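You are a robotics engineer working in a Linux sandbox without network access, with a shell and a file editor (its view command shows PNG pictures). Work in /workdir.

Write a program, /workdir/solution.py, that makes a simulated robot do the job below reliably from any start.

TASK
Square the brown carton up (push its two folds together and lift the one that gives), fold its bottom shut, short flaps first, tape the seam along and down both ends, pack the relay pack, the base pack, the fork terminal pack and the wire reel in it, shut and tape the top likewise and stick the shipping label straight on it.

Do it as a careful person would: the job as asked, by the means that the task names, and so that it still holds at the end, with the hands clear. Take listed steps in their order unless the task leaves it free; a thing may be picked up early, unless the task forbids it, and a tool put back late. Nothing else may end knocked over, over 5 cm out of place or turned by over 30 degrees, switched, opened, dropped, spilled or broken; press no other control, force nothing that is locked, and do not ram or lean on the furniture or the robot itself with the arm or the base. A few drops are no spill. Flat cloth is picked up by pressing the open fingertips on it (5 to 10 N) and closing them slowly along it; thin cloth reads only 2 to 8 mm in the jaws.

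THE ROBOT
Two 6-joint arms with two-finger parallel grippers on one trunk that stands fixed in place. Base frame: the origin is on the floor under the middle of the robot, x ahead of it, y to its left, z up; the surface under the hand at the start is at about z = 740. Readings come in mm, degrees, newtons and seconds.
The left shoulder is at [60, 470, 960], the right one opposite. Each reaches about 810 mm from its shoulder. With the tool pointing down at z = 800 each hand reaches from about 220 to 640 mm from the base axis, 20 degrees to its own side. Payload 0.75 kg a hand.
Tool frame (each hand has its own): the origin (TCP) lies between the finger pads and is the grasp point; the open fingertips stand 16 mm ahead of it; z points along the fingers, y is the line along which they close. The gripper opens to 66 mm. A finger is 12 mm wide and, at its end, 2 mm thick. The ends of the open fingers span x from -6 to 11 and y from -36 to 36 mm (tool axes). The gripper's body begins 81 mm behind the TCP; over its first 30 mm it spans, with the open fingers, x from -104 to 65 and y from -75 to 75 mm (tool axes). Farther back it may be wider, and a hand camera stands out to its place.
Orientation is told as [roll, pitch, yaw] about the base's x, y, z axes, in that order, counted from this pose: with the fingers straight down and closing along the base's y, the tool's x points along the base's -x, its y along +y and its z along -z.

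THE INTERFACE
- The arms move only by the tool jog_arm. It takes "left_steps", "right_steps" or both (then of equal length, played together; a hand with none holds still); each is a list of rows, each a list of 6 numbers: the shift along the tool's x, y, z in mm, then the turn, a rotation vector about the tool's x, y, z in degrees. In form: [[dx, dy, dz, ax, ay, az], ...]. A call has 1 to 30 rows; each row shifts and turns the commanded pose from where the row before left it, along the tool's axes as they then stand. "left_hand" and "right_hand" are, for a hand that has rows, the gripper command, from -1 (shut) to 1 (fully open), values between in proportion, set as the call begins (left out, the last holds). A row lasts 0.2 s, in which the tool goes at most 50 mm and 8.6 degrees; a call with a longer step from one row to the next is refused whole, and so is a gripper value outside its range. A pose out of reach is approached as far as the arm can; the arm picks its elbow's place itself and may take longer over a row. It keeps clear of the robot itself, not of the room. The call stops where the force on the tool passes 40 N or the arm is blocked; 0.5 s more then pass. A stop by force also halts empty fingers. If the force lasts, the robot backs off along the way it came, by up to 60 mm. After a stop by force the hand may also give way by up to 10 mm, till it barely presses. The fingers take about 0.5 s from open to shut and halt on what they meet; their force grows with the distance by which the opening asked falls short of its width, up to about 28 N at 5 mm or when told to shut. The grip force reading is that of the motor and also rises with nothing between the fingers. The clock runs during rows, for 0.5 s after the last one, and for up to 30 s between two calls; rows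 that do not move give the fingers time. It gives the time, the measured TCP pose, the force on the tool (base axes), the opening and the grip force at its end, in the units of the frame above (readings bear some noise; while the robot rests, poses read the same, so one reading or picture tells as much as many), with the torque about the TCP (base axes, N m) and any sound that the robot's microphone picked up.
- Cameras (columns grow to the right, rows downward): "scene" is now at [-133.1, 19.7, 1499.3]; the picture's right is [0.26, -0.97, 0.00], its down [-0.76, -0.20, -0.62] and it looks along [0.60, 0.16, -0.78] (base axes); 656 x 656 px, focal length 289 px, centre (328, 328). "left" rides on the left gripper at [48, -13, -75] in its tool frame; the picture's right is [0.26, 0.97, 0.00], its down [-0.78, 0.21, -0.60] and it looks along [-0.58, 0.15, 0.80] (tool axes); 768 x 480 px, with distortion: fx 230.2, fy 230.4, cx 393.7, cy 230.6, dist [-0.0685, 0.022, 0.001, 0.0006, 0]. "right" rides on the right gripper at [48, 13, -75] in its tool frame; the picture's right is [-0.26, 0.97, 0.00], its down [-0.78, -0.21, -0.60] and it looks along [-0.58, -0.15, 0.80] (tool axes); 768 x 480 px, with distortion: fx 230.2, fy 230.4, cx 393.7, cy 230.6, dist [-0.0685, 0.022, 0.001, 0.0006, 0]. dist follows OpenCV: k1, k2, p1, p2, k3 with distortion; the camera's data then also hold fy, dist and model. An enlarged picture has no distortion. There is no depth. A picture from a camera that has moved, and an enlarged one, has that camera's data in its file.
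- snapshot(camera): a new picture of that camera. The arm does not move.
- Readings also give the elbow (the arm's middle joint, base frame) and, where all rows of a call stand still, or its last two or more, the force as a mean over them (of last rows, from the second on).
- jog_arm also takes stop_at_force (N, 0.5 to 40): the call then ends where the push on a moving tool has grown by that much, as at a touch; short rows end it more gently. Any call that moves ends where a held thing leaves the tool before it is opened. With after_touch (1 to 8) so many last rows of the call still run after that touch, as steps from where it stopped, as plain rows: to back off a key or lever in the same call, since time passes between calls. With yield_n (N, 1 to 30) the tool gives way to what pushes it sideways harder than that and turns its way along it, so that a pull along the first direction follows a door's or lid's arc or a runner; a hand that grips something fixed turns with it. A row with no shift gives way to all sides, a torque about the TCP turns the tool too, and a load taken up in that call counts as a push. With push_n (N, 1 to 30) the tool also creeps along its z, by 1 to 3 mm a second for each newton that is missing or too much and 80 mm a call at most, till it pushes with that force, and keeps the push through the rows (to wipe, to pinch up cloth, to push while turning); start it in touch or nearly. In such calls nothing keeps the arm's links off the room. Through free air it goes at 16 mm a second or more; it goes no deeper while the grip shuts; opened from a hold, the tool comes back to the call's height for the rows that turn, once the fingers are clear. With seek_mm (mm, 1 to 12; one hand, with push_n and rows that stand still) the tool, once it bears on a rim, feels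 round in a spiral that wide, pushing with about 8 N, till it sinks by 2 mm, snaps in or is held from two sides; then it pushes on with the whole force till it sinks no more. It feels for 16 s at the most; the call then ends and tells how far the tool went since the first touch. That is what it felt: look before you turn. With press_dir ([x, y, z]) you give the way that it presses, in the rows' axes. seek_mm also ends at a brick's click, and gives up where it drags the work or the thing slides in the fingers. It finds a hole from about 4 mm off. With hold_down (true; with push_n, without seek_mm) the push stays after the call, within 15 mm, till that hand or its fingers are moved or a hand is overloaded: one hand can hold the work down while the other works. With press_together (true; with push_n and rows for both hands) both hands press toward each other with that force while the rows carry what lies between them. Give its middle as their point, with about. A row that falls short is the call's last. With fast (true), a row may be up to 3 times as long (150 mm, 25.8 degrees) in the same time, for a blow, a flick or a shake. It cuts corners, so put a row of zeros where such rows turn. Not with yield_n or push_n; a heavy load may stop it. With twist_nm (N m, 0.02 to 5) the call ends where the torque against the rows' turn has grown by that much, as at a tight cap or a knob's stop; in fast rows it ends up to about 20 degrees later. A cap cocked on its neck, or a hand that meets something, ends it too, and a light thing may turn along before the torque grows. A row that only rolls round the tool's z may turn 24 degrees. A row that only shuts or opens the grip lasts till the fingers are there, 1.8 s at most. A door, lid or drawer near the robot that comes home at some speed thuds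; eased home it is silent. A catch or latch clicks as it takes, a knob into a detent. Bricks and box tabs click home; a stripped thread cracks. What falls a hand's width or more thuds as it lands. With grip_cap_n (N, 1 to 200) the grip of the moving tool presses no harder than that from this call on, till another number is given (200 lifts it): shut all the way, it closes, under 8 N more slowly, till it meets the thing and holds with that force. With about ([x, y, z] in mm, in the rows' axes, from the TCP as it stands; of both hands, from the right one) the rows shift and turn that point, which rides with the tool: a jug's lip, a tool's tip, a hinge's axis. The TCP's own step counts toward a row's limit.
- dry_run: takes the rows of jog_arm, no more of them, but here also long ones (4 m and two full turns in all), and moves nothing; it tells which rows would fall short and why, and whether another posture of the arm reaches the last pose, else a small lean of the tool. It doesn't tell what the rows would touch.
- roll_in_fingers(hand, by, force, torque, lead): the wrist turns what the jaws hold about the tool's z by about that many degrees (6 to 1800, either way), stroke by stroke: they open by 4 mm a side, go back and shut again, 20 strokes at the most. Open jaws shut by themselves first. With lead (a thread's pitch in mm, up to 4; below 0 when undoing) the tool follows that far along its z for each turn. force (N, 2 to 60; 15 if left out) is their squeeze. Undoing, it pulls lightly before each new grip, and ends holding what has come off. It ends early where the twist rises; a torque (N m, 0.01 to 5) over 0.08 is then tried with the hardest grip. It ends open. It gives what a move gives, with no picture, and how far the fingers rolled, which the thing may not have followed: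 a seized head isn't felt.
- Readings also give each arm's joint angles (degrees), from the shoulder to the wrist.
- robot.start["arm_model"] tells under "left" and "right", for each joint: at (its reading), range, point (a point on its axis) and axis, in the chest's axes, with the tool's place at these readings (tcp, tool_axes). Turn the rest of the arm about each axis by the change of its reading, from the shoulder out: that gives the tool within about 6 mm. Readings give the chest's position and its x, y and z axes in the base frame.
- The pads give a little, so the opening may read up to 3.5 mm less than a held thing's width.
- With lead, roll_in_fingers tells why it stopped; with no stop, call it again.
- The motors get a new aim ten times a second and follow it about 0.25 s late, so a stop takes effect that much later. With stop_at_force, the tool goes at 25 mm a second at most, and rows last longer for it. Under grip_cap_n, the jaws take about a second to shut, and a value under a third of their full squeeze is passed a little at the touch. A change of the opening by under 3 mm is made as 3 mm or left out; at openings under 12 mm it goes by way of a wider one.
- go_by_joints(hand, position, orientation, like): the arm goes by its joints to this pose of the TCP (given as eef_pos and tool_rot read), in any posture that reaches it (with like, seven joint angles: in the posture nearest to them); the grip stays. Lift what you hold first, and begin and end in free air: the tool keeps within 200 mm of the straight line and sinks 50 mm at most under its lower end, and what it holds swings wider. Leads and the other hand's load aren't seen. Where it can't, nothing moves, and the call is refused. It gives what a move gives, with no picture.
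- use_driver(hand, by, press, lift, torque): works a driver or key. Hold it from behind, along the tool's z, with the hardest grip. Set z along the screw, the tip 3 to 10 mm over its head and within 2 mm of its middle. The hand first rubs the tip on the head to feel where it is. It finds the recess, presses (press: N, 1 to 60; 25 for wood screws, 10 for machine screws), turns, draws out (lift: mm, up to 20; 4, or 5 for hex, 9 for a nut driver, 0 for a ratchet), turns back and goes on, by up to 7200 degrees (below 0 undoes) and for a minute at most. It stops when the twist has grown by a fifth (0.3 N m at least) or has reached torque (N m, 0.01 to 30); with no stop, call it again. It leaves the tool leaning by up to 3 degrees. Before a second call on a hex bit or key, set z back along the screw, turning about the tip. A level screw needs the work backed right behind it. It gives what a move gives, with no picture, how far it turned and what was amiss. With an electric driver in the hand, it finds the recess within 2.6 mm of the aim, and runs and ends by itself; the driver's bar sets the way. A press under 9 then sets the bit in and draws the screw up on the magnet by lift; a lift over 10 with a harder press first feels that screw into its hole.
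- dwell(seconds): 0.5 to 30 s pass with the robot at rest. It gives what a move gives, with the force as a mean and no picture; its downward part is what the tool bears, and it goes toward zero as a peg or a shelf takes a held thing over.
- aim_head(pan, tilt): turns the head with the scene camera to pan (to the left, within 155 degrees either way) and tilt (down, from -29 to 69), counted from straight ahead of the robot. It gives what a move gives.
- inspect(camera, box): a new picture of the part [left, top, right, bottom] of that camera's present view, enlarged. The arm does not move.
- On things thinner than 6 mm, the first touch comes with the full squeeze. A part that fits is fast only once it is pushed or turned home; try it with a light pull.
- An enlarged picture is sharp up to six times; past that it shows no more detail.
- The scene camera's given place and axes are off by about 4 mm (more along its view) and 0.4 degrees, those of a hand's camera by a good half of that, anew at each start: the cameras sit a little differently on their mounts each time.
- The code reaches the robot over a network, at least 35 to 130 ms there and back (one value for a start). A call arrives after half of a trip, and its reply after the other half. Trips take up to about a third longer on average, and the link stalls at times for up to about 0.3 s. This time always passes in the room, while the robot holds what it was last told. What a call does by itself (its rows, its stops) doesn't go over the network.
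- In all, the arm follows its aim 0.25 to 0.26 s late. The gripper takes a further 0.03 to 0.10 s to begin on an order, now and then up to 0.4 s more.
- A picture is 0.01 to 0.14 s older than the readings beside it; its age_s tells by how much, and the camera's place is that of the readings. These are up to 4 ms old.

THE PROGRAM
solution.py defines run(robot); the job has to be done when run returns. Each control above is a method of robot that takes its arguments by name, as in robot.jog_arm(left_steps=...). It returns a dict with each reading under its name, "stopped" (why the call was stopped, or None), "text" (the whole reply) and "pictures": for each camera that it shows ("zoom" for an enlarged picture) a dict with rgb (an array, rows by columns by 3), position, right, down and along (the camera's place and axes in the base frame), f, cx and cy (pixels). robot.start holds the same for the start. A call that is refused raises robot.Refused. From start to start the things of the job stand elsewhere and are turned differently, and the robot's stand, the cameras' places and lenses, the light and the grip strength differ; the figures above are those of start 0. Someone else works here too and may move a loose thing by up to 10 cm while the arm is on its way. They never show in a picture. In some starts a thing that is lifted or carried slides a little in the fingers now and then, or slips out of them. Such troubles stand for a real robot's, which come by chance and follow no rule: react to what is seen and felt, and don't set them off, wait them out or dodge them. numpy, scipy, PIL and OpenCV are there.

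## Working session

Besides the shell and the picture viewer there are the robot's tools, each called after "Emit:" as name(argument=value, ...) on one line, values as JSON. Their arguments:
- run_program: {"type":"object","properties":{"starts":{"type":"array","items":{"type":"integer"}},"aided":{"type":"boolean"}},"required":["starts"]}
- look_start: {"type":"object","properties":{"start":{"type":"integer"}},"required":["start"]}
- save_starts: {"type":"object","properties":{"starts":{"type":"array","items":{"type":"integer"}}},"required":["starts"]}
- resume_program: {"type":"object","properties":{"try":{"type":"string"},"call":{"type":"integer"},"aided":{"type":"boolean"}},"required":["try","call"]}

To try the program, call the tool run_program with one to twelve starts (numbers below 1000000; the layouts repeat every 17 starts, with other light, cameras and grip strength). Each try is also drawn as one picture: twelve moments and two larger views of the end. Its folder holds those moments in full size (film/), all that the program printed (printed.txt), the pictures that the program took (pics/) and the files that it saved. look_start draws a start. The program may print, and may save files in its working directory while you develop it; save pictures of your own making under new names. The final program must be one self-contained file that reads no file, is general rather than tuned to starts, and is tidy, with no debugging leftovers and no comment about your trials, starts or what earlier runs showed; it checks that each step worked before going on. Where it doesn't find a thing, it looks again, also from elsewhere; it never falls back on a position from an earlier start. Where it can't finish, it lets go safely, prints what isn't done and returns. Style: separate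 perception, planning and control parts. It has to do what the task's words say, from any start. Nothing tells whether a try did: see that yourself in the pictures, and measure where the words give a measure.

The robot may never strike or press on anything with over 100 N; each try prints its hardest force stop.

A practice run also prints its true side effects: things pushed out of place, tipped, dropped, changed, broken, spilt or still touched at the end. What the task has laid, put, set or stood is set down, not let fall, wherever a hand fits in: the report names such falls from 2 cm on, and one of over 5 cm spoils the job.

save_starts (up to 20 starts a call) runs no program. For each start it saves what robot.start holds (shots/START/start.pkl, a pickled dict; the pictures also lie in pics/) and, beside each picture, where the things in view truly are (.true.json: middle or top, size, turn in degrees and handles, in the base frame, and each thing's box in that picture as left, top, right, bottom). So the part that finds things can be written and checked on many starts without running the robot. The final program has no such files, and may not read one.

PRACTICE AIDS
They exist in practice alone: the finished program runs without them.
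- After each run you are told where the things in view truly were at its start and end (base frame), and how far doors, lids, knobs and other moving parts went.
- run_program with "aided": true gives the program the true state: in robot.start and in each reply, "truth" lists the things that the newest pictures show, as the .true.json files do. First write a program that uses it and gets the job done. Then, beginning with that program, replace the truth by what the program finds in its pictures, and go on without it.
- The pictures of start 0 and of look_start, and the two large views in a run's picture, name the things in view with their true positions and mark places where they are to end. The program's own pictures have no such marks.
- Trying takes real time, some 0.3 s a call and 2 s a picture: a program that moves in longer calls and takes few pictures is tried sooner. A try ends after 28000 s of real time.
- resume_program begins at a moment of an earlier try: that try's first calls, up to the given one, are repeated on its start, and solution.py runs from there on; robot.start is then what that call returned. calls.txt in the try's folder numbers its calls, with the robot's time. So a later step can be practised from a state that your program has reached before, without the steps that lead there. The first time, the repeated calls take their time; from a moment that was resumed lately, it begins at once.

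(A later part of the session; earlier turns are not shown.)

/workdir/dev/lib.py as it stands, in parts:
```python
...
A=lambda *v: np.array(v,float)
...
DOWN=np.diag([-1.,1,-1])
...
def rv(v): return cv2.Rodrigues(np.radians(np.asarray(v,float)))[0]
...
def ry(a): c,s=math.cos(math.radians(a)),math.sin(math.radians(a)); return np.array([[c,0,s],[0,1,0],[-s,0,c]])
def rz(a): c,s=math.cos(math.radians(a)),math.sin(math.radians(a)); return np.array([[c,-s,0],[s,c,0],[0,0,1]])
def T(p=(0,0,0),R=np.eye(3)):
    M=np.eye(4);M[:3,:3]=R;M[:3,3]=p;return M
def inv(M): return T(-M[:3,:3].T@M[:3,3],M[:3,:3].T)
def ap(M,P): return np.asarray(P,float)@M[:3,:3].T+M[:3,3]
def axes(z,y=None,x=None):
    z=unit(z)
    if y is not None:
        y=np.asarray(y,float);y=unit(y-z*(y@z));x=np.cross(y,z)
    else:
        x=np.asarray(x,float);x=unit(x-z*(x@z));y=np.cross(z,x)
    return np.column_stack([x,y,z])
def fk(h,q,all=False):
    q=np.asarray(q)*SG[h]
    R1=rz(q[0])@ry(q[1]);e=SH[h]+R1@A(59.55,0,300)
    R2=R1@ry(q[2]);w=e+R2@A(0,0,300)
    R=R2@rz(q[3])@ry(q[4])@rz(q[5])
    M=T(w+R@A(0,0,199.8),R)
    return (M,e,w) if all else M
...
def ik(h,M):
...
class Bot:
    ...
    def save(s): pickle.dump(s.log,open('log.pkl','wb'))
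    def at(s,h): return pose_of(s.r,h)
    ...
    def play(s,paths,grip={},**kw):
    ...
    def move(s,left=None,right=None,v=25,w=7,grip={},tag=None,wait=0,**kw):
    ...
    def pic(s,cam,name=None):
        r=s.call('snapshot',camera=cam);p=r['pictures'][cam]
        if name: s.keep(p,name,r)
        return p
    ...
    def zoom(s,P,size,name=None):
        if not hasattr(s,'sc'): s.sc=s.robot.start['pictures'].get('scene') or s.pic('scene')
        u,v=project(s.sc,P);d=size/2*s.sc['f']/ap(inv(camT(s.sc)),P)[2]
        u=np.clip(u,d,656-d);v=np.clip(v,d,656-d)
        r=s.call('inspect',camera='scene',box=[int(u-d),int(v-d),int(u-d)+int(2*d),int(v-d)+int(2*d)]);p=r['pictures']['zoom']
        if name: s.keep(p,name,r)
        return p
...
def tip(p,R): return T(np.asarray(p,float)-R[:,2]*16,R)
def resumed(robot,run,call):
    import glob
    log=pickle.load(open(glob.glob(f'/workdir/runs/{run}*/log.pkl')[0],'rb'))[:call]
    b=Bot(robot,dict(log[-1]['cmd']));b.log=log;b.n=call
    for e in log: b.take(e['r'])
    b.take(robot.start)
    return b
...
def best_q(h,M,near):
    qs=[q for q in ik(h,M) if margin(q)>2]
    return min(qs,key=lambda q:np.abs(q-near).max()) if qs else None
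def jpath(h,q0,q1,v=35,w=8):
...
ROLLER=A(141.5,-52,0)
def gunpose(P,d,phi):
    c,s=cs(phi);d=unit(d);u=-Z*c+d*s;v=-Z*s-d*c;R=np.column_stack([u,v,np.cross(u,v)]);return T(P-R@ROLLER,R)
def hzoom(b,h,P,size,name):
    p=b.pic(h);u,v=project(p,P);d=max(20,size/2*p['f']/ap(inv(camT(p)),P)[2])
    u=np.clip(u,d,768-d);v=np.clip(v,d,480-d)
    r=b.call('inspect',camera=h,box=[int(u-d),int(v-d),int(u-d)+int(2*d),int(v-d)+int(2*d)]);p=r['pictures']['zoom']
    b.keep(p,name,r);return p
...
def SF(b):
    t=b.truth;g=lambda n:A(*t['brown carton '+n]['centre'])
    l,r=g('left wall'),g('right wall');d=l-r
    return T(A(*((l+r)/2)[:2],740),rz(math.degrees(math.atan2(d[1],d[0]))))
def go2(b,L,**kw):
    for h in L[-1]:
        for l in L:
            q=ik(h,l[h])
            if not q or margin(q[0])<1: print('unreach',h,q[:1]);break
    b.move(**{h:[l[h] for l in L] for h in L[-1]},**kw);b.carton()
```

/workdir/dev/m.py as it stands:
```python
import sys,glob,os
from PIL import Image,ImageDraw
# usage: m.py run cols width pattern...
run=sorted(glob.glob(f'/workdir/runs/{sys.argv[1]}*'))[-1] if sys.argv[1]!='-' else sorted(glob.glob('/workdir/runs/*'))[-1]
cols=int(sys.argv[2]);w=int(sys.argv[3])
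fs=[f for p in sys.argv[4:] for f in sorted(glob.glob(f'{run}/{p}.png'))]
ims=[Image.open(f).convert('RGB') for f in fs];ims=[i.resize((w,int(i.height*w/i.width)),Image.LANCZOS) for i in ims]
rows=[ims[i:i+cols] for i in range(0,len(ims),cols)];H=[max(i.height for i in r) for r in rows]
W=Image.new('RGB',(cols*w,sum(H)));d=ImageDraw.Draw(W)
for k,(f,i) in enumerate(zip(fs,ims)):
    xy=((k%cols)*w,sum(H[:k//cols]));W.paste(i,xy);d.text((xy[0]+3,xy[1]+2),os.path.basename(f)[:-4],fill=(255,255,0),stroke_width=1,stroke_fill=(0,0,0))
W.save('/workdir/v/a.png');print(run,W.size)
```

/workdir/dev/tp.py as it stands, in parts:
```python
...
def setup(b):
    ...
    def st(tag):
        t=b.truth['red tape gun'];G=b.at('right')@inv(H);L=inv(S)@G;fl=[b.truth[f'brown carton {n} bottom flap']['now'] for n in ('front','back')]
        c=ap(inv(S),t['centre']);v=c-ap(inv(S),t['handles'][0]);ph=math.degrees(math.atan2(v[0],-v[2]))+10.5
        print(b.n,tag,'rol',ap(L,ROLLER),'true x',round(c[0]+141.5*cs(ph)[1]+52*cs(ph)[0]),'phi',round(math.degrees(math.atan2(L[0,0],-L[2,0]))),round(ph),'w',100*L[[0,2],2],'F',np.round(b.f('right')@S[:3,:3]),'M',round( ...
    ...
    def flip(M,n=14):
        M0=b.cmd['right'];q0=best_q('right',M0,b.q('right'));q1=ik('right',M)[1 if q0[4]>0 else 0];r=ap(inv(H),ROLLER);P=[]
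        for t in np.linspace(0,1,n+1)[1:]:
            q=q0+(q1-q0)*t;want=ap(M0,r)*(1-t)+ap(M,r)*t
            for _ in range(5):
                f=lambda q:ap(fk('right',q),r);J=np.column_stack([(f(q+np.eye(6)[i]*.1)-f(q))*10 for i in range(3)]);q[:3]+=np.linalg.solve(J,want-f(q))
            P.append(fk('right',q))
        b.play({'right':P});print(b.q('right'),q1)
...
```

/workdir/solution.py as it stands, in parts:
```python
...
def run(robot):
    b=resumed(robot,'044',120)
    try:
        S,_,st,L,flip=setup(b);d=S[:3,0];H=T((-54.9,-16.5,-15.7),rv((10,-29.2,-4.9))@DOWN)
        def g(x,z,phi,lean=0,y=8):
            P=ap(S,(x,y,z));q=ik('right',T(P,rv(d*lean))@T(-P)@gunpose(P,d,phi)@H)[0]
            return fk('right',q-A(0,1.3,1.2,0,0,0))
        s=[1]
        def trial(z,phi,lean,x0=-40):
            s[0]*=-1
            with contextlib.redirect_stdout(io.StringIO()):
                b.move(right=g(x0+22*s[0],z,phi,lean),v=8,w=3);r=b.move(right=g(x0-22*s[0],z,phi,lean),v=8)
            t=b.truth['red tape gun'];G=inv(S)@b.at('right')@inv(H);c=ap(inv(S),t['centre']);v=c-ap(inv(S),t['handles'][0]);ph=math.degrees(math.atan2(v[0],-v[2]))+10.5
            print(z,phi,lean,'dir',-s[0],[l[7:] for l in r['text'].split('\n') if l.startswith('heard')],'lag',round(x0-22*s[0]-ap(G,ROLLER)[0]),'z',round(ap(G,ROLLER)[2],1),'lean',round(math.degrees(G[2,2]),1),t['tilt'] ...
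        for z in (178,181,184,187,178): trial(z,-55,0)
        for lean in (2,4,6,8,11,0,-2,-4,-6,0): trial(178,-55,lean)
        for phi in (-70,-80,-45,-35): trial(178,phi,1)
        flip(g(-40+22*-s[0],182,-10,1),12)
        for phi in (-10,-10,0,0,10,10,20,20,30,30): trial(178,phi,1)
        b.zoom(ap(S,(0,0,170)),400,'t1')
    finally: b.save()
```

Emit:
resume_program(try="044_start10", call=120, aided=true)

```text
start 10: the program ran to its end; ended at 376 s after 61 calls; force stops 0; side effects: spares carton back bottom is still touched; spares gun is still touched; picture: runs/047_start10/film.png
truly, at the start (base frame, mm): brown carton middle [475.0, -16.0, 742.0], turned -96.0 degrees; relay pack middle [403.0, 147.0, 759.0], turned -83.0 degrees; brown carton inside top [430.0, -11.0, 818.0], turned -96.0 degrees; base pack middle [348.0, 294.0, 757.0], turned -166.0 degrees; fork terminal pack middle [436.0, 254.0, 755.0], turned -13.0 degrees; wire reel middle [490.0, 353.0, 758.0], turned 61.0 degrees; shipping label middle [575.0, 216.0, 815.0], turned -96.0 degrees; brown carton front bottom flap middle [386.0, -6.0, 742.0], turned to 0.0 degrees (shut 90.0, open 0.0); brown carton left bottom flap middle [394.0, 28.0, 748.0], turned to 0.0 degrees (shut 90.0, open 0.0); brown carton back bottom flap middle [371.0, -156.0, 751.0], turned to 0.0 degrees (shut 90.0, open 0.0); brown carton left wall middle [479.0, 19.0, 748.0], turned to 2.0 degrees (shut 90.0, open 0.0); brown carton back wall middle [459.0, -165.0, 751.0], turned to 178.0 degrees (shut 90.0, open 0.0); label feeder middle [601.0, 214.0, 777.0], turned -96.0 degrees; brown carton left top flap middle [563.0, 10.0, 748.0], turned to 0.0 degrees (shut 90.0, open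 0.0); brown carton front top flap middle [563.0, -25.0, 742.0], turned to 0.0 degrees (shut 90.0, open 0.0); brown carton back top flap middle [547.0, -174.0, 751.0], turned to 0.0 degrees (shut 90.0, open 0.0)
truly, at the end (base frame, mm): brown carton middle [359.0, -100.0, 866.0], turned -25.0 degrees; relay pack middle [410.0, 329.0, 759.0], turned -91.0 degrees; brown carton inside top [391.0, -30.0, 909.0], turned -25.0 degrees; base pack middle [322.0, 367.0, 757.0], turned -130.0 degrees; fork terminal pack middle [440.0, 387.0, 755.0], turned -1.0 degrees; wire reel middle [490.0, 353.0, 758.0], turned 61.0 degrees; shipping label middle [576.0, 217.0, 815.0], turned -96.0 degrees; brown carton back bottom flap middle [409.0, 5.0, 914.0], turned to 90.4 degrees (shut 90.0, open 0.0); brown carton left bottom flap middle [325.0, 0.0, 910.0], turned to 90.8 degrees (shut 90.0, open 0.0); brown carton front bottom flap middle [375.0, -64.0, 916.0], turned to 90.4 degrees (shut 90.0, open 0.0); brown carton back wall middle [425.0, 39.0, 862.0], turned to 90.9 degrees (shut 90.0, open 0.0); red tape gun middle [511.0, -109.0, 1019.0], turned 158.0 degrees; brown carton right bottom flap middle [459.0, -60.0, 910.0], turned to 91.1 degrees (shut 90.0, open 0.0); brown carton left wall middle [290.0, 16.0, 864.0], turned to 89.1 degrees (shut 90.0, open 0.0); brown carton right wall middle [493.0, -77.0, 864.0], turned to 89.1 degrees (shut 90.0, open 0.0); brown carton left top flap middle [290.0, 14.0, 779.0], turned to 1.2 degrees (shut 90.0, open 0.0)
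truly, parts that move: brown carton front bottom flap turns from 90 (shut) to 0 (open) degrees: 0 at the start, 0 to 90.4 on the way, 90.4 at the end; brown carton left bottom flap turns from 90 (shut) to 0 (open) degrees: 0 at the start, 0 to 90.8 on the way, 90.8 at the end; brown carton back bottom flap turns from 90 (shut) to 0 (open) degrees: 0 at the start, 0 to 90.4 on the way, 90.4 at the end; brown carton left wall turns from 90 (shut) to 0 (open) degrees: 2 at the start, 2 to 89.1 on the way, 89.1 at the end; brown carton back wall turns from 90 (shut) to 0 (open) degrees: 178 at the start, 90.9 to 178 on the way, 90.9 at the end; brown carton left top flap turns from 90 (shut) to 0 (open) degrees: 0 at the start, 0 to 1.3 on the way, 1.2 at the end; brown carton front top flap turns from 90 (shut) to 0 (open) degrees: 0 at the start, -6.2 to 0 on the way, -5.8 at the end; brown carton back top flap turns from 90 (shut) to 0 (open) degrees: 0 at the start, 0 to 0 on the way, 0 at the end
178 -55 0 dir 1 ['rip'] lag 5 z 190.3 lean -1.4 92 ph -56 Fz 1 M 0.63
181 -55 0 dir -1 ['rip'] lag -3 z 189.8 lean -0.9 91 ph -57 Fz 1 M 0.62
184 -55 0 dir 1 ['rip'] lag 2 z 189.8 lean -1.0 92 ph -56 Fz 0 M 0.25
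187 -55 0 dir -1 ['rip'] lag -4 z 190.0 lean -0.5 91 ph -56 Fz -1 M 0.28
178 -55 0 dir 1 ['rip'] lag 5 z 190.0 lean -1.1 92 ph -57 Fz 1 M 0.5
178 -55 2 dir -1 ['rip'] lag -3 z 188.7 lean 1.3 89 ph -57 Fz 2 M 0.65
178 -55 4 dir 1 ['rip'] lag 6 z 188.3 lean 2.9 88 ph -57 Fz 1 M 0.49
178 -55 6 dir -1 ['rip'] lag -3 z 187.6 lean 5.1 86 ph -58 Fz 2 M 0.59
178 -55 8 dir 1 ['rip'] lag 5 z 187.7 lean 6.8 85 ph -58 Fz 0 M 0.43
178 -55 11 dir -1 ['rip'] lag -3 z 187.1 lean 9.9 81 ph -58 Fz 1 M 0.51
178 -55 0 dir 1 ['rip'] lag 5 z 189.7 lean -1.1 92 ph -57 Fz 2 M 0.54
178 -55 -2 dir -1 ['rip'] lag -2 z 190.6 lean -2.7 93 ph -57 Fz 1 M 0.65
178 -55 -4 dir 1 ['rip'] lag 6 z 191.9 lean -5.4 96 ph -57 Fz 2 M 0.63
178 -55 -6 dir -1 ['rip'] lag -3 z 193.0 lean -7.2 98 ph -57 Fz 2 M 0.79
178 -55 0 dir 1 ['rip'] lag 3 z 189.6 lean -1.1 93 ph -56 Fz 0 M 0.41
178 -70 1 dir -1 ['rip'] lag -4 z 190.4 lean 0.6 91 ph -73 Fz -1 M 0.92
178 -80 1 dir 1 ['rip'] lag 2 z 191.2 lean 0.0 92 ph -82 Fz 5 M 0.78
178 -45 1 dir -1 ['rip'] lag -3 z 184.5 lean 0.4 90 ph -48 Fz 2 M 0.36
178 -35 1 dir 1 ['rip'] lag 5 z 183.8 lean 0.4 90 ph -39 Fz -3 M 0.31
[ 51.3   3.3  93.1  -3.1  20.  175.8] [ 51.7   2.9  92.1  -5.2  21.  177. ]
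178 -10 1 dir -1 [] lag -7 z 192.5 lean -1.1 89 ph -9 Fz 0 M -0.28
178 -10 1 dir 1 [] lag 10 z 192.7 lean -0.9 89 ph -10 Fz 6 M 0.02
178 0 1 dir -1 [] lag -7 z 189.0 lean -0.7 88 ph 4 Fz -1 M -0.46
178 0 1 dir 1 [] lag 5 z 189.5 lean -0.8 87 ph 3 Fz 5 M -0.29
178 10 1 dir -1 [] lag -7 z 186.0 lean 0.2 86 ph 14 Fz -3 M -0.43
178 10 1 dir 1 [] lag 3 z 186.6 lean -0.5 86 ph 14 Fz 5 M -0.52
178 20 1 dir -1 [] lag -13 z 183.0 lean 0.6 84 ph 25 Fz -4 M -0.5
178 20 1 dir 1 [] lag 27 z 184.0 lean -0.3 86 ph 23 Fz 5 M 0.06
178 30 1 dir -1 [] lag -7 z 181.9 lean 0.4 85 ph 34 Fz -4 M -0.37
178 30 1 dir 1 [] lag 9 z 181.7 lean 0.3 85 ph 34 Fz 3 M -0.57
```

```bash
cd /workdir; python3 dev/m.py - 1 600 't?'
```

```text
/workdir/runs/047_start10 (600, 600)
```

View /workdir/v/a.png

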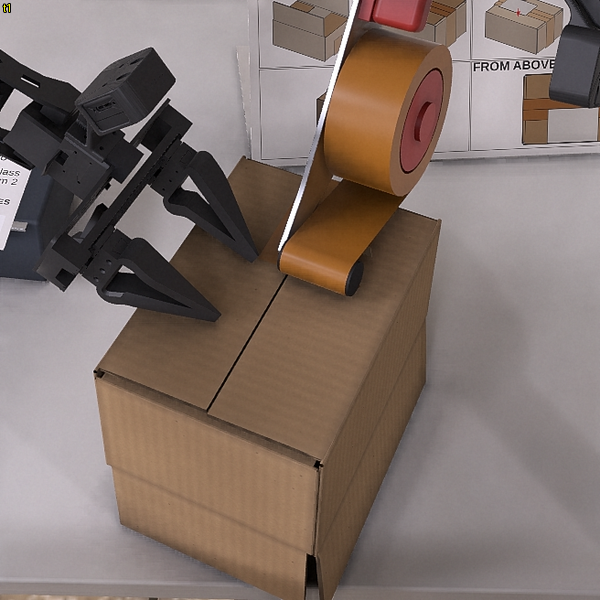

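```bash
cd /workdir; python3 - <<'E'
s=open('solution.py').read()
a=s.index("        for z in (178,181");c=s.index("        b.zoom(")
s=s[:a]+"""        trial(178,-45,1);trial(178,-35,1)
        flip(g(-62,188,-8,1),12);s[0]=1
        for phi in (-8,0,8,16,24,32,16,0): trial(178,phi,1)
        for phi,lean in ((0,-5),(0,6),(-8,1)): trial(174,phi,lean)
"""+s[c:]
open('solution.py','w').write(s)
E
```

```text
(no output)
```

Emit:
resume_program(try="044_start10", call=120, aided=true)

```text
start 10: the program ran to its end; ended at 335 s after 29 calls; force stops 0; side effects: spares carton back bottom is still touched; spares gun is still touched; picture: runs/048_start10/film.png
truly, at the start (base frame, mm): brown carton middle [475.0, -16.0, 742.0], turned -96.0 degrees; relay pack middle [403.0, 147.0, 759.0], turned -83.0 degrees; brown carton inside top [430.0, -11.0, 818.0], turned -96.0 degrees; base pack middle [348.0, 294.0, 757.0], turned -166.0 degrees; fork terminal pack middle [436.0, 254.0, 755.0], turned -13.0 degrees; wire reel middle [490.0, 353.0, 758.0], turned 61.0 degrees; shipping label middle [575.0, 216.0, 815.0], turned -96.0 degrees; brown carton front bottom flap middle [386.0, -6.0, 742.0], turned to 0.0 degrees (shut 90.0, open 0.0); brown carton left bottom flap middle [394.0, 28.0, 748.0], turned to 0.0 degrees (shut 90.0, open 0.0); brown carton back bottom flap middle [371.0, -156.0, 751.0], turned to 0.0 degrees (shut 90.0, open 0.0); brown carton left wall middle [479.0, 19.0, 748.0], turned to 2.0 degrees (shut 90.0, open 0.0); brown carton back wall middle [459.0, -165.0, 751.0], turned to 178.0 degrees (shut 90.0, open 0.0); label feeder middle [601.0, 214.0, 777.0], turned -96.0 degrees; brown carton left top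 flap middle [563.0, 10.0, 748.0], turned to 0.0 degrees (shut 90.0, open 0.0); brown carton front top flap middle [563.0, -25.0, 742.0], turned to 0.0 degrees (shut 90.0, open 0.0); brown carton back top flap middle [547.0, -174.0, 751.0], turned to 0.0 degrees (shut 90.0, open 0.0)
truly, at the end (base frame, mm): brown carton middle [357.0, -104.0, 866.0], turned -25.0 degrees; relay pack middle [410.0, 329.0, 759.0], turned -91.0 degrees; brown carton inside top [389.0, -33.0, 909.0], turned -25.0 degrees; base pack middle [322.0, 367.0, 757.0], turned -130.0 degrees; fork terminal pack middle [440.0, 387.0, 755.0], turned -1.0 degrees; wire reel middle [490.0, 353.0, 758.0], turned 61.0 degrees; shipping label middle [576.0, 217.0, 815.0], turned -96.0 degrees; brown carton back bottom flap middle [407.0, 1.0, 915.0], turned to 90.4 degrees (shut 90.0, open 0.0); brown carton left bottom flap middle [323.0, -4.0, 911.0], turned to 90.8 degrees (shut 90.0, open 0.0); brown carton back wall middle [423.0, 35.0, 864.0], turned to 90.9 degrees (shut 90.0, open 0.0); red tape gun middle [429.0, -75.0, 1075.0], turned -91.0 degrees; brown carton front bottom flap middle [373.0, -68.0, 916.0], turned to 90.4 degrees (shut 90.0, open 0.0); brown carton right bottom flap middle [458.0, -64.0, 911.0], turned to 91.1 degrees (shut 90.0, open 0.0); brown carton left wall middle [288.0, 12.0, 865.0], turned to 89.1 degrees (shut 90.0, open 0.0); brown carton right wall middle [492.0, -81.0, 865.0], turned to 89.1 degrees (shut 90.0, open 0.0); brown carton back top flap middle [418.0, 24.0, 776.0], turned to 16.3 degrees (shut 90.0, open 0.0)
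truly, parts that move: brown carton front bottom flap turns from 90 (shut) to 0 (open) degrees: 0 at the start, 0 to 90.4 on the way, 90.4 at the end; brown carton left bottom flap turns from 90 (shut) to 0 (open) degrees: 0 at the start, 0 to 90.8 on the way, 90.8 at the end; brown carton back bottom flap turns from 90 (shut) to 0 (open) degrees: 0 at the start, 0 to 90.4 on the way, 90.4 at the end; brown carton left wall turns from 90 (shut) to 0 (open) degrees: 2 at the start, 2 to 89.1 on the way, 89.1 at the end; brown carton back wall turns from 90 (shut) to 0 (open) degrees: 178 at the start, 90.9 to 178 on the way, 90.9 at the end; brown carton left top flap turns from 90 (shut) to 0 (open) degrees: 0 at the start, 0 to 1.3 on the way, 1.3 at the end; brown carton front top flap turns from 90 (shut) to 0 (open) degrees: 0 at the start, -7.4 to 0 on the way, -7.3 at the end; brown carton back top flap turns from 90 (shut) to 0 (open) degrees: 0 at the start, 0 to 16.4 on the way, 16.3 at the end
178 -45 1 dir 1 ['rip'] lag 5 z 188.2 lean -0.3 90 ph -47 Fz -1 M 0.41
178 -35 1 dir -1 ['rip'] lag -3 z 185.5 lean 0.0 90 ph -37 Fz 0 M 0.28
[ 44.2   6.7  88.1  14.6  24.3 157.3] [ 44.    5.7  87.   14.1  24.4 157.2]
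178 -8 1 dir 1 [] lag 7 z 192.3 lean -1.0 87 ph -9 Fz 6 M 0.03
178 0 1 dir -1 [] lag -7 z 188.1 lean -0.5 85 ph 4 Fz -2 M -0.43
178 8 1 dir 1 [] lag 4 z 186.2 lean -0.6 84 ph 12 Fz 3 M -0.42
178 16 1 dir -1 [] lag -11 z 183.9 lean 0.1 83 ph 21 Fz -4 M -0.54
178 24 1 dir 1 [] lag 12 z 182.9 lean -0.1 83 ph 29 Fz 4 M -0.39
178 32 1 dir -1 [] lag -8 z 181.4 lean 0.5 82 ph 37 Fz -4 M -0.34
178 16 1 dir 1 [] lag 12 z 183.3 lean -0.1 82 ph 20 Fz 3 M -0.25
178 0 1 dir -1 [] lag -9 z 186.9 lean -0.3 83 ph 5 Fz -2 M -0.45
174 0 -5 dir 1 [] lag 3 z 187.4 lean -7.0 89 ph 5 Fz 2 M -0.3
174 0 6 dir -1 [] lag -10 z 185.8 lean 4.1 77 ph 5 Fz -1 M -0.52
174 -8 1 dir 1 [] lag 7 z 189.7 lean -1.4 82 ph -4 Fz 6 M -0.13
```

```bash
cd /workdir; python3 - <<'E'
s=open('solution.py').read()
s=s.replace("resumed(robot,'044',120)","resumed(robot,'048',133)")
a=s.index("        trial(178,-45");c=s.index("    finally")
s=s[:a]+"""        b.move(right=g(15,176,16,-6),v=8,w=3);st('x');print(b.truth['red tape gun'])
        hzoom(b,'left',ap(S,(10,-25,195)),90,'t0')
        for z,phi,lean in ((176,16,-8),(176,16,-12),(176,16,-16),(168,16,-10),(160,16,-10),(160,0,-10),(160,-8,-10)): trial(z,phi,lean)
"""+s[c:]
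open('solution.py','w').write(s)
E
```

```text
(no output)
```

Emit:
resume_program(try="048_start10", call=133, aided=true)

```text
start 10: the program ran to its end; ended at 337 s after 17 calls; force stops 0; side effects: spares carton back bottom is still touched; spares gun is still touched; picture: runs/049_start10/film.png
truly, at the start (base frame, mm): brown carton middle [475.0, -16.0, 742.0], turned -96.0 degrees; relay pack middle [403.0, 147.0, 759.0], turned -83.0 degrees; brown carton inside top [430.0, -11.0, 818.0], turned -96.0 degrees; base pack middle [348.0, 294.0, 757.0], turned -166.0 degrees; fork terminal pack middle [436.0, 254.0, 755.0], turned -13.0 degrees; wire reel middle [490.0, 353.0, 758.0], turned 61.0 degrees; shipping label middle [575.0, 216.0, 815.0], turned -96.0 degrees; brown carton front bottom flap middle [386.0, -6.0, 742.0], turned to 0.0 degrees (shut 90.0, open 0.0); brown carton left bottom flap middle [394.0, 28.0, 748.0], turned to 0.0 degrees (shut 90.0, open 0.0); brown carton back bottom flap middle [371.0, -156.0, 751.0], turned to 0.0 degrees (shut 90.0, open 0.0); brown carton left wall middle [479.0, 19.0, 748.0], turned to 2.0 degrees (shut 90.0, open 0.0); brown carton back wall middle [459.0, -165.0, 751.0], turned to 178.0 degrees (shut 90.0, open 0.0); label feeder middle [601.0, 214.0, 777.0], turned -96.0 degrees; brown carton left top flap middle [563.0, 10.0, 748.0], turned to 0.0 degrees (shut 90.0, open 0.0); brown carton front top flap middle [563.0, -25.0, 742.0], turned to 0.0 degrees (shut 90.0, open 0.0); brown carton back top flap middle [547.0, -174.0, 751.0], turned to 0.0 degrees (shut 90.0, open 0.0)
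truly, at the end (base frame, mm): brown carton middle [356.0, -106.0, 866.0], turned -25.0 degrees; relay pack middle [410.0, 329.0, 759.0], turned -91.0 degrees; brown carton inside top [388.0, -35.0, 910.0], turned -25.0 degrees; base pack middle [322.0, 367.0, 757.0], turned -130.0 degrees; fork terminal pack middle [440.0, 387.0, 755.0], turned -1.0 degrees; wire reel middle [490.0, 353.0, 758.0], turned 61.0 degrees; shipping label middle [576.0, 217.0, 815.0], turned -96.0 degrees; brown carton back bottom flap middle [407.0, -1.0, 915.0], turned to 90.4 degrees (shut 90.0, open 0.0); brown carton back wall middle [422.0, 33.0, 864.0], turned to 90.9 degrees (shut 90.0, open 0.0); brown carton left bottom flap middle [322.0, -6.0, 911.0], turned to 90.8 degrees (shut 90.0, open 0.0); red tape gun middle [410.0, -97.0, 1074.0], turned -61.0 degrees; brown carton front bottom flap middle [372.0, -70.0, 916.0], turned to 90.4 degrees (shut 90.0, open 0.0); brown carton left wall middle [288.0, 10.0, 865.0], turned to 89.1 degrees (shut 90.0, open 0.0); brown carton left top flap middle [288.0, 9.0, 780.0], turned to 1.3 degrees (shut 90.0, open 0.0); brown carton front top flap middle [354.0, -110.0, 778.0], turned to -5.9 degrees (shut 90.0, open 0.0); label feeder middle [602.0, 215.0, 777.0], turned -96.0 degrees
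truly, parts that move: brown carton front bottom flap turns from 90 (shut) to 0 (open) degrees: 0 at the start, 0 to 90.4 on the way, 90.4 at the end; brown carton left bottom flap turns from 90 (shut) to 0 (open) degrees: 0 at the start, 0 to 90.8 on the way, 90.8 at the end; brown carton back bottom flap turns from 90 (shut) to 0 (open) degrees: 0 at the start, 0 to 90.4 on the way, 90.4 at the end; brown carton left wall turns from 90 (shut) to 0 (open) degrees: 2 at the start, 2 to 89.1 on the way, 89.1 at the end; brown carton back wall turns from 90 (shut) to 0 (open) degrees: 178 at the start, 90.9 to 178 on the way, 90.9 at the end; brown carton left top flap turns from 90 (shut) to 0 (open) degrees: 0 at the start, 0 to 1.3 on the way, 1.3 at the end; brown carton front top flap turns from 90 (shut) to 0 (open) degrees: 0 at the start, -6.7 to 0 on the way, -5.9 at the end; brown carton back top flap turns from 90 (shut) to 0 (open) degrees: 0 at the start, 0 to 15.6 on the way, 15.6 at the end
134 x rol [  4.1   0.4 183.5] true x 18 phi 16 20 w [  2.2 -12.6] F [-8. -9.  4.] M -0.32 o 19.3 S [-0.2 -0.7] 90.4
{'name': 'red tape gun', 'centre': [450.0, -95.0, 1045.0], 'size': [307.0, 125.0, 58.0], 'yaw': 149.0, 'tilt': 90, 'foot_top_z': [879.0, 1211.0], 'handles': [[464.0, -104.0, 1139.0]], 'n': 134}
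176 16 -8 dir 1 [] lag 11 z 182.9 lean -9.0 91 ph 20 Fz 4 M -0.31
176 16 -12 dir -1 [] lag -10 z 184.0 lean -13.1 94 ph 21 Fz -2 M -0.49
176 16 -16 dir 1 [] lag 12 z 185.6 lean -17.0 97 ph 21 Fz 4 M -0.41
168 16 -10 dir -1 [] lag -8 z 180.6 lean -11.4 89 ph 21 Fz 0 M -0.68
160 16 -10 dir 1 [] lag 2 z 179.9 lean -12.1 89 ph 22 Fz 6 M -0.97
160 0 -10 dir -1 [] lag -13 z 183.2 lean -13.1 89 ph 8 Fz 3 M -1.03
160 -8 -10 dir 1 [] lag 5 z 185.1 lean -13.1 89 ph -3 Fz 5 M -0.24
```

```bash
cd /workdir; python3 dev/m.py - 1 700 't?'
```

```text
/workdir/runs/049_start10 (700, 437)
```

View /workdir/v/a.png

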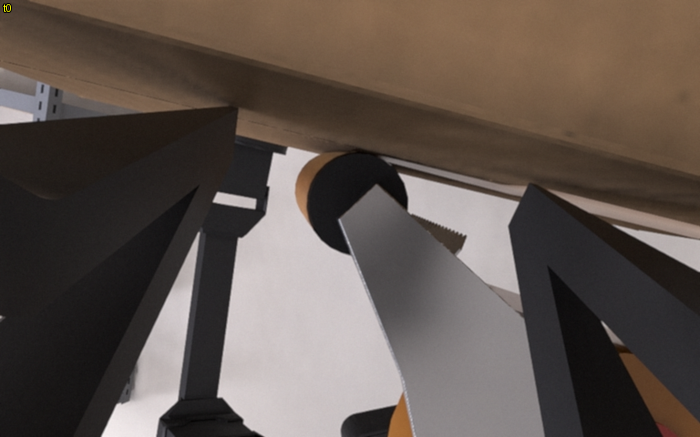

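```bash
cd /workdir; cat > solution.py <<'E'
import sys; sys.path.insert(0,'/workdir/dev')
from tp import *
import io,contextlib
def run(robot):
    b=resumed(robot,'044',120)
    try:
        S,_,st,L,flip=setup(b);d=S[:3,0];H=T((-54.9,-16.5,-15.7),rv((10,-29.2,-4.9))@DOWN)
        def g(x,z,phi,y,yaw=0):
            q=ik('right',gunpose(ap(S,(x,y,z)),rz(yaw)@d,phi)@H)[0]
            return fk('right',q-A(0,1.3,1.2,0,0,0))
        s=[1]
        def trial(z,phi,y,yaw=0,x0=-70):
            s[0]*=-1
            with contextlib.redirect_stdout(io.StringIO()):
                b.move(right=g(x0+20*s[0],z,phi,y,yaw),v=8,w=3);r=b.move(right=g(x0-20*s[0],z,phi,y,yaw),v=8)
            t=b.truth['red tape gun'];N=SF(b);G=inv(N)@b.at('right')@inv(H);c=ap(inv(N),t['centre']);v=c-ap(inv(N),t['handles'][0]);ph=math.degrees(math.atan2(v[0],-v[2]))+10.5
            print(z,phi,y,yaw,'dir',-s[0],[l[7:] for l in r['text'].split('\n') if l.startswith('heard')],'read',np.round(ap(G,ROLLER)),'true',np.round(c+1.52*v-78.2*G[:3,1]),t['tilt'],'ph',round(ph),'M',round(float(np.array(b.r['right_moment'])@S[:3,1]),2))
        for y in (8,12,16,20,24,28,32,16): trial(180,-55,y)
        for yaw in (8,16,24,-8,-16,-24): trial(180,-55,8,yaw)
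        for z in (186,189,192,195,180,180): trial(z,-55,6)
        flip(g(-50,195,-8,-4),20)
        for phi in (-8,-8,0,10,20,28): trial(182,phi,-6-phi*.15)
    finally: b.save()
E
```

```text
(no output)
```

Emit:
resume_program(try="044_start10", call=120, aided=true)

```text
start 10: the program ran to its end; ended at 369 s after 53 calls; force stops 0; side effects: spares carton back bottom is still touched; spares gun is still touched; picture: runs/050_start10/film.png
truly, at the start (base frame, mm): brown carton middle [475.0, -16.0, 742.0], turned -96.0 degrees; relay pack middle [403.0, 147.0, 759.0], turned -83.0 degrees; brown carton inside top [430.0, -11.0, 818.0], turned -96.0 degrees; base pack middle [348.0, 294.0, 757.0], turned -166.0 degrees; fork terminal pack middle [436.0, 254.0, 755.0], turned -13.0 degrees; wire reel middle [490.0, 353.0, 758.0], turned 61.0 degrees; shipping label middle [575.0, 216.0, 815.0], turned -96.0 degrees; brown carton front bottom flap middle [386.0, -6.0, 742.0], turned to 0.0 degrees (shut 90.0, open 0.0); brown carton left bottom flap middle [394.0, 28.0, 748.0], turned to 0.0 degrees (shut 90.0, open 0.0); brown carton back bottom flap middle [371.0, -156.0, 751.0], turned to 0.0 degrees (shut 90.0, open 0.0); brown carton left wall middle [479.0, 19.0, 748.0], turned to 2.0 degrees (shut 90.0, open 0.0); brown carton back wall middle [459.0, -165.0, 751.0], turned to 178.0 degrees (shut 90.0, open 0.0); label feeder middle [601.0, 214.0, 777.0], turned -96.0 degrees; brown carton left top flap middle [563.0, 10.0, 748.0], turned to 0.0 degrees (shut 90.0, open 0.0); brown carton front top flap middle [563.0, -25.0, 742.0], turned to 0.0 degrees (shut 90.0, open 0.0); brown carton back top flap middle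 [547.0, -174.0, 751.0], turned to 0.0 degrees (shut 90.0, open 0.0)
truly, at the end (base frame, mm): brown carton middle [357.0, -105.0, 866.0], turned -25.0 degrees; relay pack middle [410.0, 329.0, 759.0], turned -91.0 degrees; brown carton inside top [389.0, -34.0, 910.0], turned -25.0 degrees; base pack middle [322.0, 367.0, 757.0], turned -130.0 degrees; fork terminal pack middle [440.0, 387.0, 755.0], turned -1.0 degrees; wire reel middle [490.0, 353.0, 758.0], turned 61.0 degrees; shipping label middle [576.0, 217.0, 815.0], turned -96.0 degrees; brown carton back bottom flap middle [407.0, 0.0, 915.0], turned to 90.4 degrees (shut 90.0, open 0.0); brown carton left bottom flap middle [323.0, -4.0, 911.0], turned to 90.8 degrees (shut 90.0, open 0.0); brown carton back wall middle [423.0, 34.0, 864.0], turned to 90.9 degrees (shut 90.0, open 0.0); red tape gun middle [566.0, -119.0, 1025.0], turned 167.0 degrees; brown carton front bottom flap middle [373.0, -69.0, 916.0], turned to 90.3 degrees (shut 90.0, open 0.0); brown carton right bottom flap middle [457.0, -65.0, 911.0], turned to 91.1 degrees (shut 90.0, open 0.0); brown carton left wall middle [288.0, 11.0, 865.0], turned to 89.1 degrees (shut 90.0, open 0.0); brown carton right wall middle [491.0, -82.0, 865.0], turned to 89.1 degrees (shut 90.0, open 0.0); brown carton back top flap middle [418.0, 24.0, 777.0], turned to 15.7 degrees (shut 90.0, open 0.0)
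truly, parts that move: brown carton front bottom flap turns from 90 (shut) to 0 (open) degrees: 0 at the start, 0 to 90.4 on the way, 90.3 at the end; brown carton left bottom flap turns from 90 (shut) to 0 (open) degrees: 0 at the start, 0 to 90.8 on the way, 90.8 at the end; brown carton back bottom flap turns from 90 (shut) to 0 (open) degrees: 0 at the start, 0 to 90.4 on the way, 90.4 at the end; brown carton left wall turns from 90 (shut) to 0 (open) degrees: 2 at the start, 2 to 89.1 on the way, 89.1 at the end; brown carton back wall turns from 90 (shut) to 0 (open) degrees: 178 at the start, 90.9 to 178 on the way, 90.9 at the end; brown carton left top flap turns from 90 (shut) to 0 (open) degrees: 0 at the start, 0 to 1.3 on the way, 1.2 at the end; brown carton front top flap turns from 90 (shut) to 0 (open) degrees: 0 at the start, -6.3 to 0 on the way, -6.3 at the end; brown carton back top flap turns from 90 (shut) to 0 (open) degrees: 0 at the start, 0 to 15.7 on the way, 15.7 at the end
180 -55 8 0 dir 1 ['rip'] read [-56.   3. 190.] true [-54.   8. 191.] 92 ph -57 M 0.49
180 -55 12 0 dir -1 ['rip'] read [-88.   2. 190.] true [-88.   9. 189.] 91 ph -57 M 0.66
180 -55 16 0 dir 1 [] read [-55.  12. 190.] true [-53.  17. 189.] 92 ph -56 M 0.45
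180 -55 20 0 dir -1 [] read [-88.  11. 190.] true [-87.  18. 188.] 91 ph -57 M 0.57
180 -55 24 0 dir 1 [] read [-55.  20. 191.] true [-54.  28. 189.] 92 ph -57 M 0.41
180 -55 28 0 dir -1 [] read [-88.  18. 191.] true [-87.  24. 188.] 91 ph -57 M 0.63
180 -55 32 0 dir 1 [] read [-56.  28. 191.] true [-54.  34. 189.] 92 ph -56 M 0.45
180 -55 16 0 dir -1 [] read [-88.   6. 190.] true [-88.  15. 189.] 91 ph -57 M 0.59
180 -55 8 8 dir 1 ['rip'] read [-55.   3. 191.] true [-55.  11. 189.] 91 ph -57 M 0.55
180 -55 8 16 dir -1 ['rip, rip'] read [-88.  -2. 192.] true [-93.   9. 189.] 91 ph -57 M 0.64
180 -55 8 24 dir 1 [] read [-55.  -1. 193.] true [-63.  13. 189.] 91 ph -56 M 0.43
180 -55 8 -8 dir -1 ['rip'] read [-88.  -1. 189.] true [-84.   5. 191.] 91 ph -57 M 0.65
180 -55 8 -16 dir 1 ['rip'] read [-56.   5. 189.] true [-52.   6. 190.] 92 ph -55 M 0.46
180 -55 8 -24 dir -1 [] read [-88.   1. 187.] true [-84.   2. 188.] 92 ph -55 M 0.61
186 -55 6 0 dir 1 ['rip'] read [-51.   3. 190.] true [-50.   8. 189.] 91 ph -56 M 0.13
189 -55 6 0 dir -1 ['rip'] read [-86.  -1. 190.] true [-83.   5. 188.] 91 ph -56 M 0.29
192 -55 6 0 dir 1 [] read [-50.   5. 191.] true [-47.  10. 189.] 91 ph -55 M -0.08
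195 -55 6 0 dir -1 [] read [-86.  -0. 191.] true [-84.   7. 189.] 91 ph -55 M 0.01
180 -55 6 0 dir 1 ['rip'] read [-56.   2. 191.] true [-54.   7. 189.] 92 ph -57 M 0.5
180 -55 6 0 dir -1 ['rip'] read [-90.  -3. 191.] true [-87.   3. 188.] 92 ph -57 M 0.65
  ! 161 ['heard: rip']
[ 46.1   7.2  87.4  11.   23.9 161.4] [ 46.    6.1  85.6  10.4  24.1 161.9]
182 -8 -4.8 0 dir 1 ['rip'] read [-59. -12. 192.] true [-57.   9. 188.] 86 ph -8 M -0.06
182 -8 -4.8 0 dir -1 ['rip'] read [-83. -10. 192.] true [-78.  10. 188.] 86 ph -6 M -0.34
182 0 -6.0 0 dir 1 ['rip'] read [-58. -12. 190.] true [-52.  11. 187.] 85 ph 2 M -0.23
182 10 -7.5 0 dir -1 [] read [-83. -11. 187.] true [-73.  12. 186.] 84 ph 14 M -0.36
182 20 -9.0 0 dir 1 ['rip'] read [-74. -10. 185.] true [-64.  11. 189.] 84 ph 22 M -0.07
182 28 -10.2 0 dir -1 [] read [-85. -12. 183.] true [-73.  13. 190.] 82 ph 32 M -0.31
```

```bash
cd /workdir
cat > solution.py <<'E'
import sys; sys.path.insert(0,'/workdir/dev')
from tp import *
def run(robot):
    b=resumed(robot,'046',148)
    try:
        go=lambda L,**kw:go2(b,L,**kw)
        t=[t for e in b.log[:92] for t in e['r'].get('truth',[]) if t['name']=='red tape gun'][-1];G=T(t['centre'],rz(t['yaw']));print(t['centre'],t['yaw'])
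        H0=T((-50,-17,-10),DOWN)
        b.play({'right':jpath('right',best_q('right',b.cmd['right'],b.q('right')),ik('right',G@T((0,0,220))@H0)[0])})
        b.move(right=G@T((0,0,130))@H0,v=15);b.move(right=G@H0,v=6,tag='down');print(b.truth['red tape gun'])
        b.move(grip={'right':50},wait=3);b.move(right=G@T((-50,0,220))@H0);print(b.truth['red tape gun'])
        b.move(left=T((0,20,80))@b.cmd['left']);b.pic('scene');S=SF(b);print(b.n)
        def two(K,y,roll=0): return {h:K@tip((0,s*y,0),ry(roll)@axes((0,-s,0),x=(0,0,-1))) for h,s in (('left',-1),('right',1))}
        K=S@T((0,0,128))
        for a in (-135,-90,-45,0,45,90,135): print(a,[np.round(ik(h,m)[0]).astype(int).tolist() for h,m in two(K,78,a).items()])
    finally: b.save()
E
```

```text
(no output)
```

Emit:
resume_program(try="046_start10", call=148, aided=true)

```text
start 10: the program ran to its end; ended at 349 s after 8 calls; force stops 0; side effects: none; picture: runs/051_start10/film.png
truly, at the start (base frame, mm): brown carton middle [475.0, -16.0, 742.0], turned -96.0 degrees; relay pack middle [403.0, 147.0, 759.0], turned -83.0 degrees; brown carton inside top [430.0, -11.0, 818.0], turned -96.0 degrees; base pack middle [348.0, 294.0, 757.0], turned -166.0 degrees; fork terminal pack middle [436.0, 254.0, 755.0], turned -13.0 degrees; wire reel middle [490.0, 353.0, 758.0], turned 61.0 degrees; shipping label middle [575.0, 216.0, 815.0], turned -96.0 degrees; brown carton front bottom flap middle [386.0, -6.0, 742.0], turned to 0.0 degrees (shut 90.0, open 0.0); brown carton left bottom flap middle [394.0, 28.0, 748.0], turned to 0.0 degrees (shut 90.0, open 0.0); brown carton back bottom flap middle [371.0, -156.0, 751.0], turned to 0.0 degrees (shut 90.0, open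 0.0); brown carton left wall middle [479.0, 19.0, 748.0], turned to 2.0 degrees (shut 90.0, open 0.0); brown carton back wall middle [459.0, -165.0, 751.0], turned to 178.0 degrees (shut 90.0, open 0.0); label feeder middle [601.0, 214.0, 777.0], turned -96.0 degrees; brown carton left top flap middle [563.0, 10.0, 748.0], turned to 0.0 degrees (shut 90.0, open 0.0); brown carton front top flap middle [563.0, -25.0, 742.0], turned to 0.0 degrees (shut 90.0, open 0.0); brown carton back top flap middle [547.0, -174.0, 751.0], turned to 0.0 degrees (shut 90.0, open 0.0)
truly, at the end (base frame, mm): brown carton middle [384.0, -131.0, 866.0], turned -23.0 degrees; relay pack middle [410.0, 329.0, 759.0], turned -91.0 degrees; brown carton inside top [413.0, -60.0, 911.0], turned -23.0 degrees; base pack middle [322.0, 367.0, 757.0], turned -130.0 degrees; fork terminal pack middle [440.0, 387.0, 755.0], turned -1.0 degrees; wire reel middle [490.0, 353.0, 758.0], turned 61.0 degrees; shipping label middle [576.0, 217.0, 815.0], turned -96.0 degrees; brown carton back bottom flap middle [430.0, -25.0, 916.0], turned to 90.4 degrees (shut 90.0, open 0.0); brown carton left bottom flap middle [346.0, -33.0, 912.0], turned to 90.7 degrees (shut 90.0, open 0.0); brown carton back wall middle [445.0, 10.0, 866.0], turned to 90.9 degrees (shut 90.0, open 0.0); brown carton left wall middle [311.0, -18.0, 866.0], turned to 89.1 degrees (shut 90.0, open 0.0); brown carton front bottom flap middle [398.0, -96.0, 917.0], turned to 90.3 degrees (shut 90.0, open 0.0); brown carton right bottom flap middle [482.0, -89.0, 912.0], turned to 91.1 degrees (shut 90.0, open 0.0); brown carton back top flap middle [443.0, 4.0, 777.0], turned to 8.3 degrees (shut 90.0, open 0.0); brown carton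 left top flap middle [312.0, -18.0, 781.0], turned to 1.4 degrees (shut 90.0, open 0.0); brown carton right wall middle [518.0, -104.0, 866.0], turned to 89.1 degrees (shut 90.0, open 0.0)
truly, parts that move: brown carton front bottom flap turns from 90 (shut) to 0 (open) degrees: 0 at the start, 0 to 90.4 on the way, 90.3 at the end; brown carton left bottom flap turns from 90 (shut) to 0 (open) degrees: 0 at the start, 0 to 90.8 on the way, 90.7 at the end; brown carton back bottom flap turns from 90 (shut) to 0 (open) degrees: 0 at the start, 0 to 90.4 on the way, 90.4 at the end; brown carton left wall turns from 90 (shut) to 0 (open) degrees: 2 at the start, 2 to 89.1 on the way, 89.1 at the end; brown carton back wall turns from 90 (shut) to 0 (open) degrees: 178 at the start, 90.9 to 178 on the way, 90.9 at the end; brown carton left top flap turns from 90 (shut) to 0 (open) degrees: 0 at the start, 0 to 2.5 on the way, 1.4 at the end; brown carton front top flap turns from 90 (shut) to 0 (open) degrees: 0 at the start, -4.9 to 0 on the way, -1.1 at the end; brown carton back top flap turns from 90 (shut) to 0 (open) degrees: 0 at the start, 0 to 18.4 on the way, 8.3 at the end
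[473.0, -418.0, 769.0] 3.0
#152 down t344 r p[ 421.7 -434.8  755.9] e[-2.3  2.8 -3.1] re[-0.1  0.4 -0.3] F[-1.1 -1.2  7.8] o19.1
{'name': 'red tape gun', 'centre': [472.0, -414.0, 771.0], 'size': [307.0, 125.0, 58.0], 'yaw': 4.0, 'tilt': 4, 'foot_top_z': [737.0, 804.0], 'handles': [[380.0, -438.0, 772.0]], 'n': 152}
{'name': 'red tape gun', 'centre': [472.0, -415.0, 769.0], 'size': [307.0, 125.0, 58.0], 'yaw': 4.0, 'tilt': 0, 'foot_top_z': [740.0, 798.0], 'handles': [[380.0, -439.0, 769.0]], 'n': 153}
156
-135 [[29, 62, 64, 94, 85, 8], [30, 37, 133, 142, 82, -39]]
-90 [[29, 62, 64, 94, 85, -37], [30, 37, 133, 142, 82, -84]]
-45 [[29, 62, 64, 94, 85, -82], [30, 37, 133, 142, 82, -129]]
0 [[29, 62, 64, 94, 85, -127], [30, 37, 133, 142, 82, -174]]
45 [[29, 62, 64, 94, 85, -172], [30, 37, 133, 142, 82, 141]]
90 [[29, 62, 64, 94, 85, 143], [30, 37, 133, 142, 82, 96]]
135 [[29, 62, 64, 94, 85, 98], [30, 37, 133, 142, 82, 51]]
```

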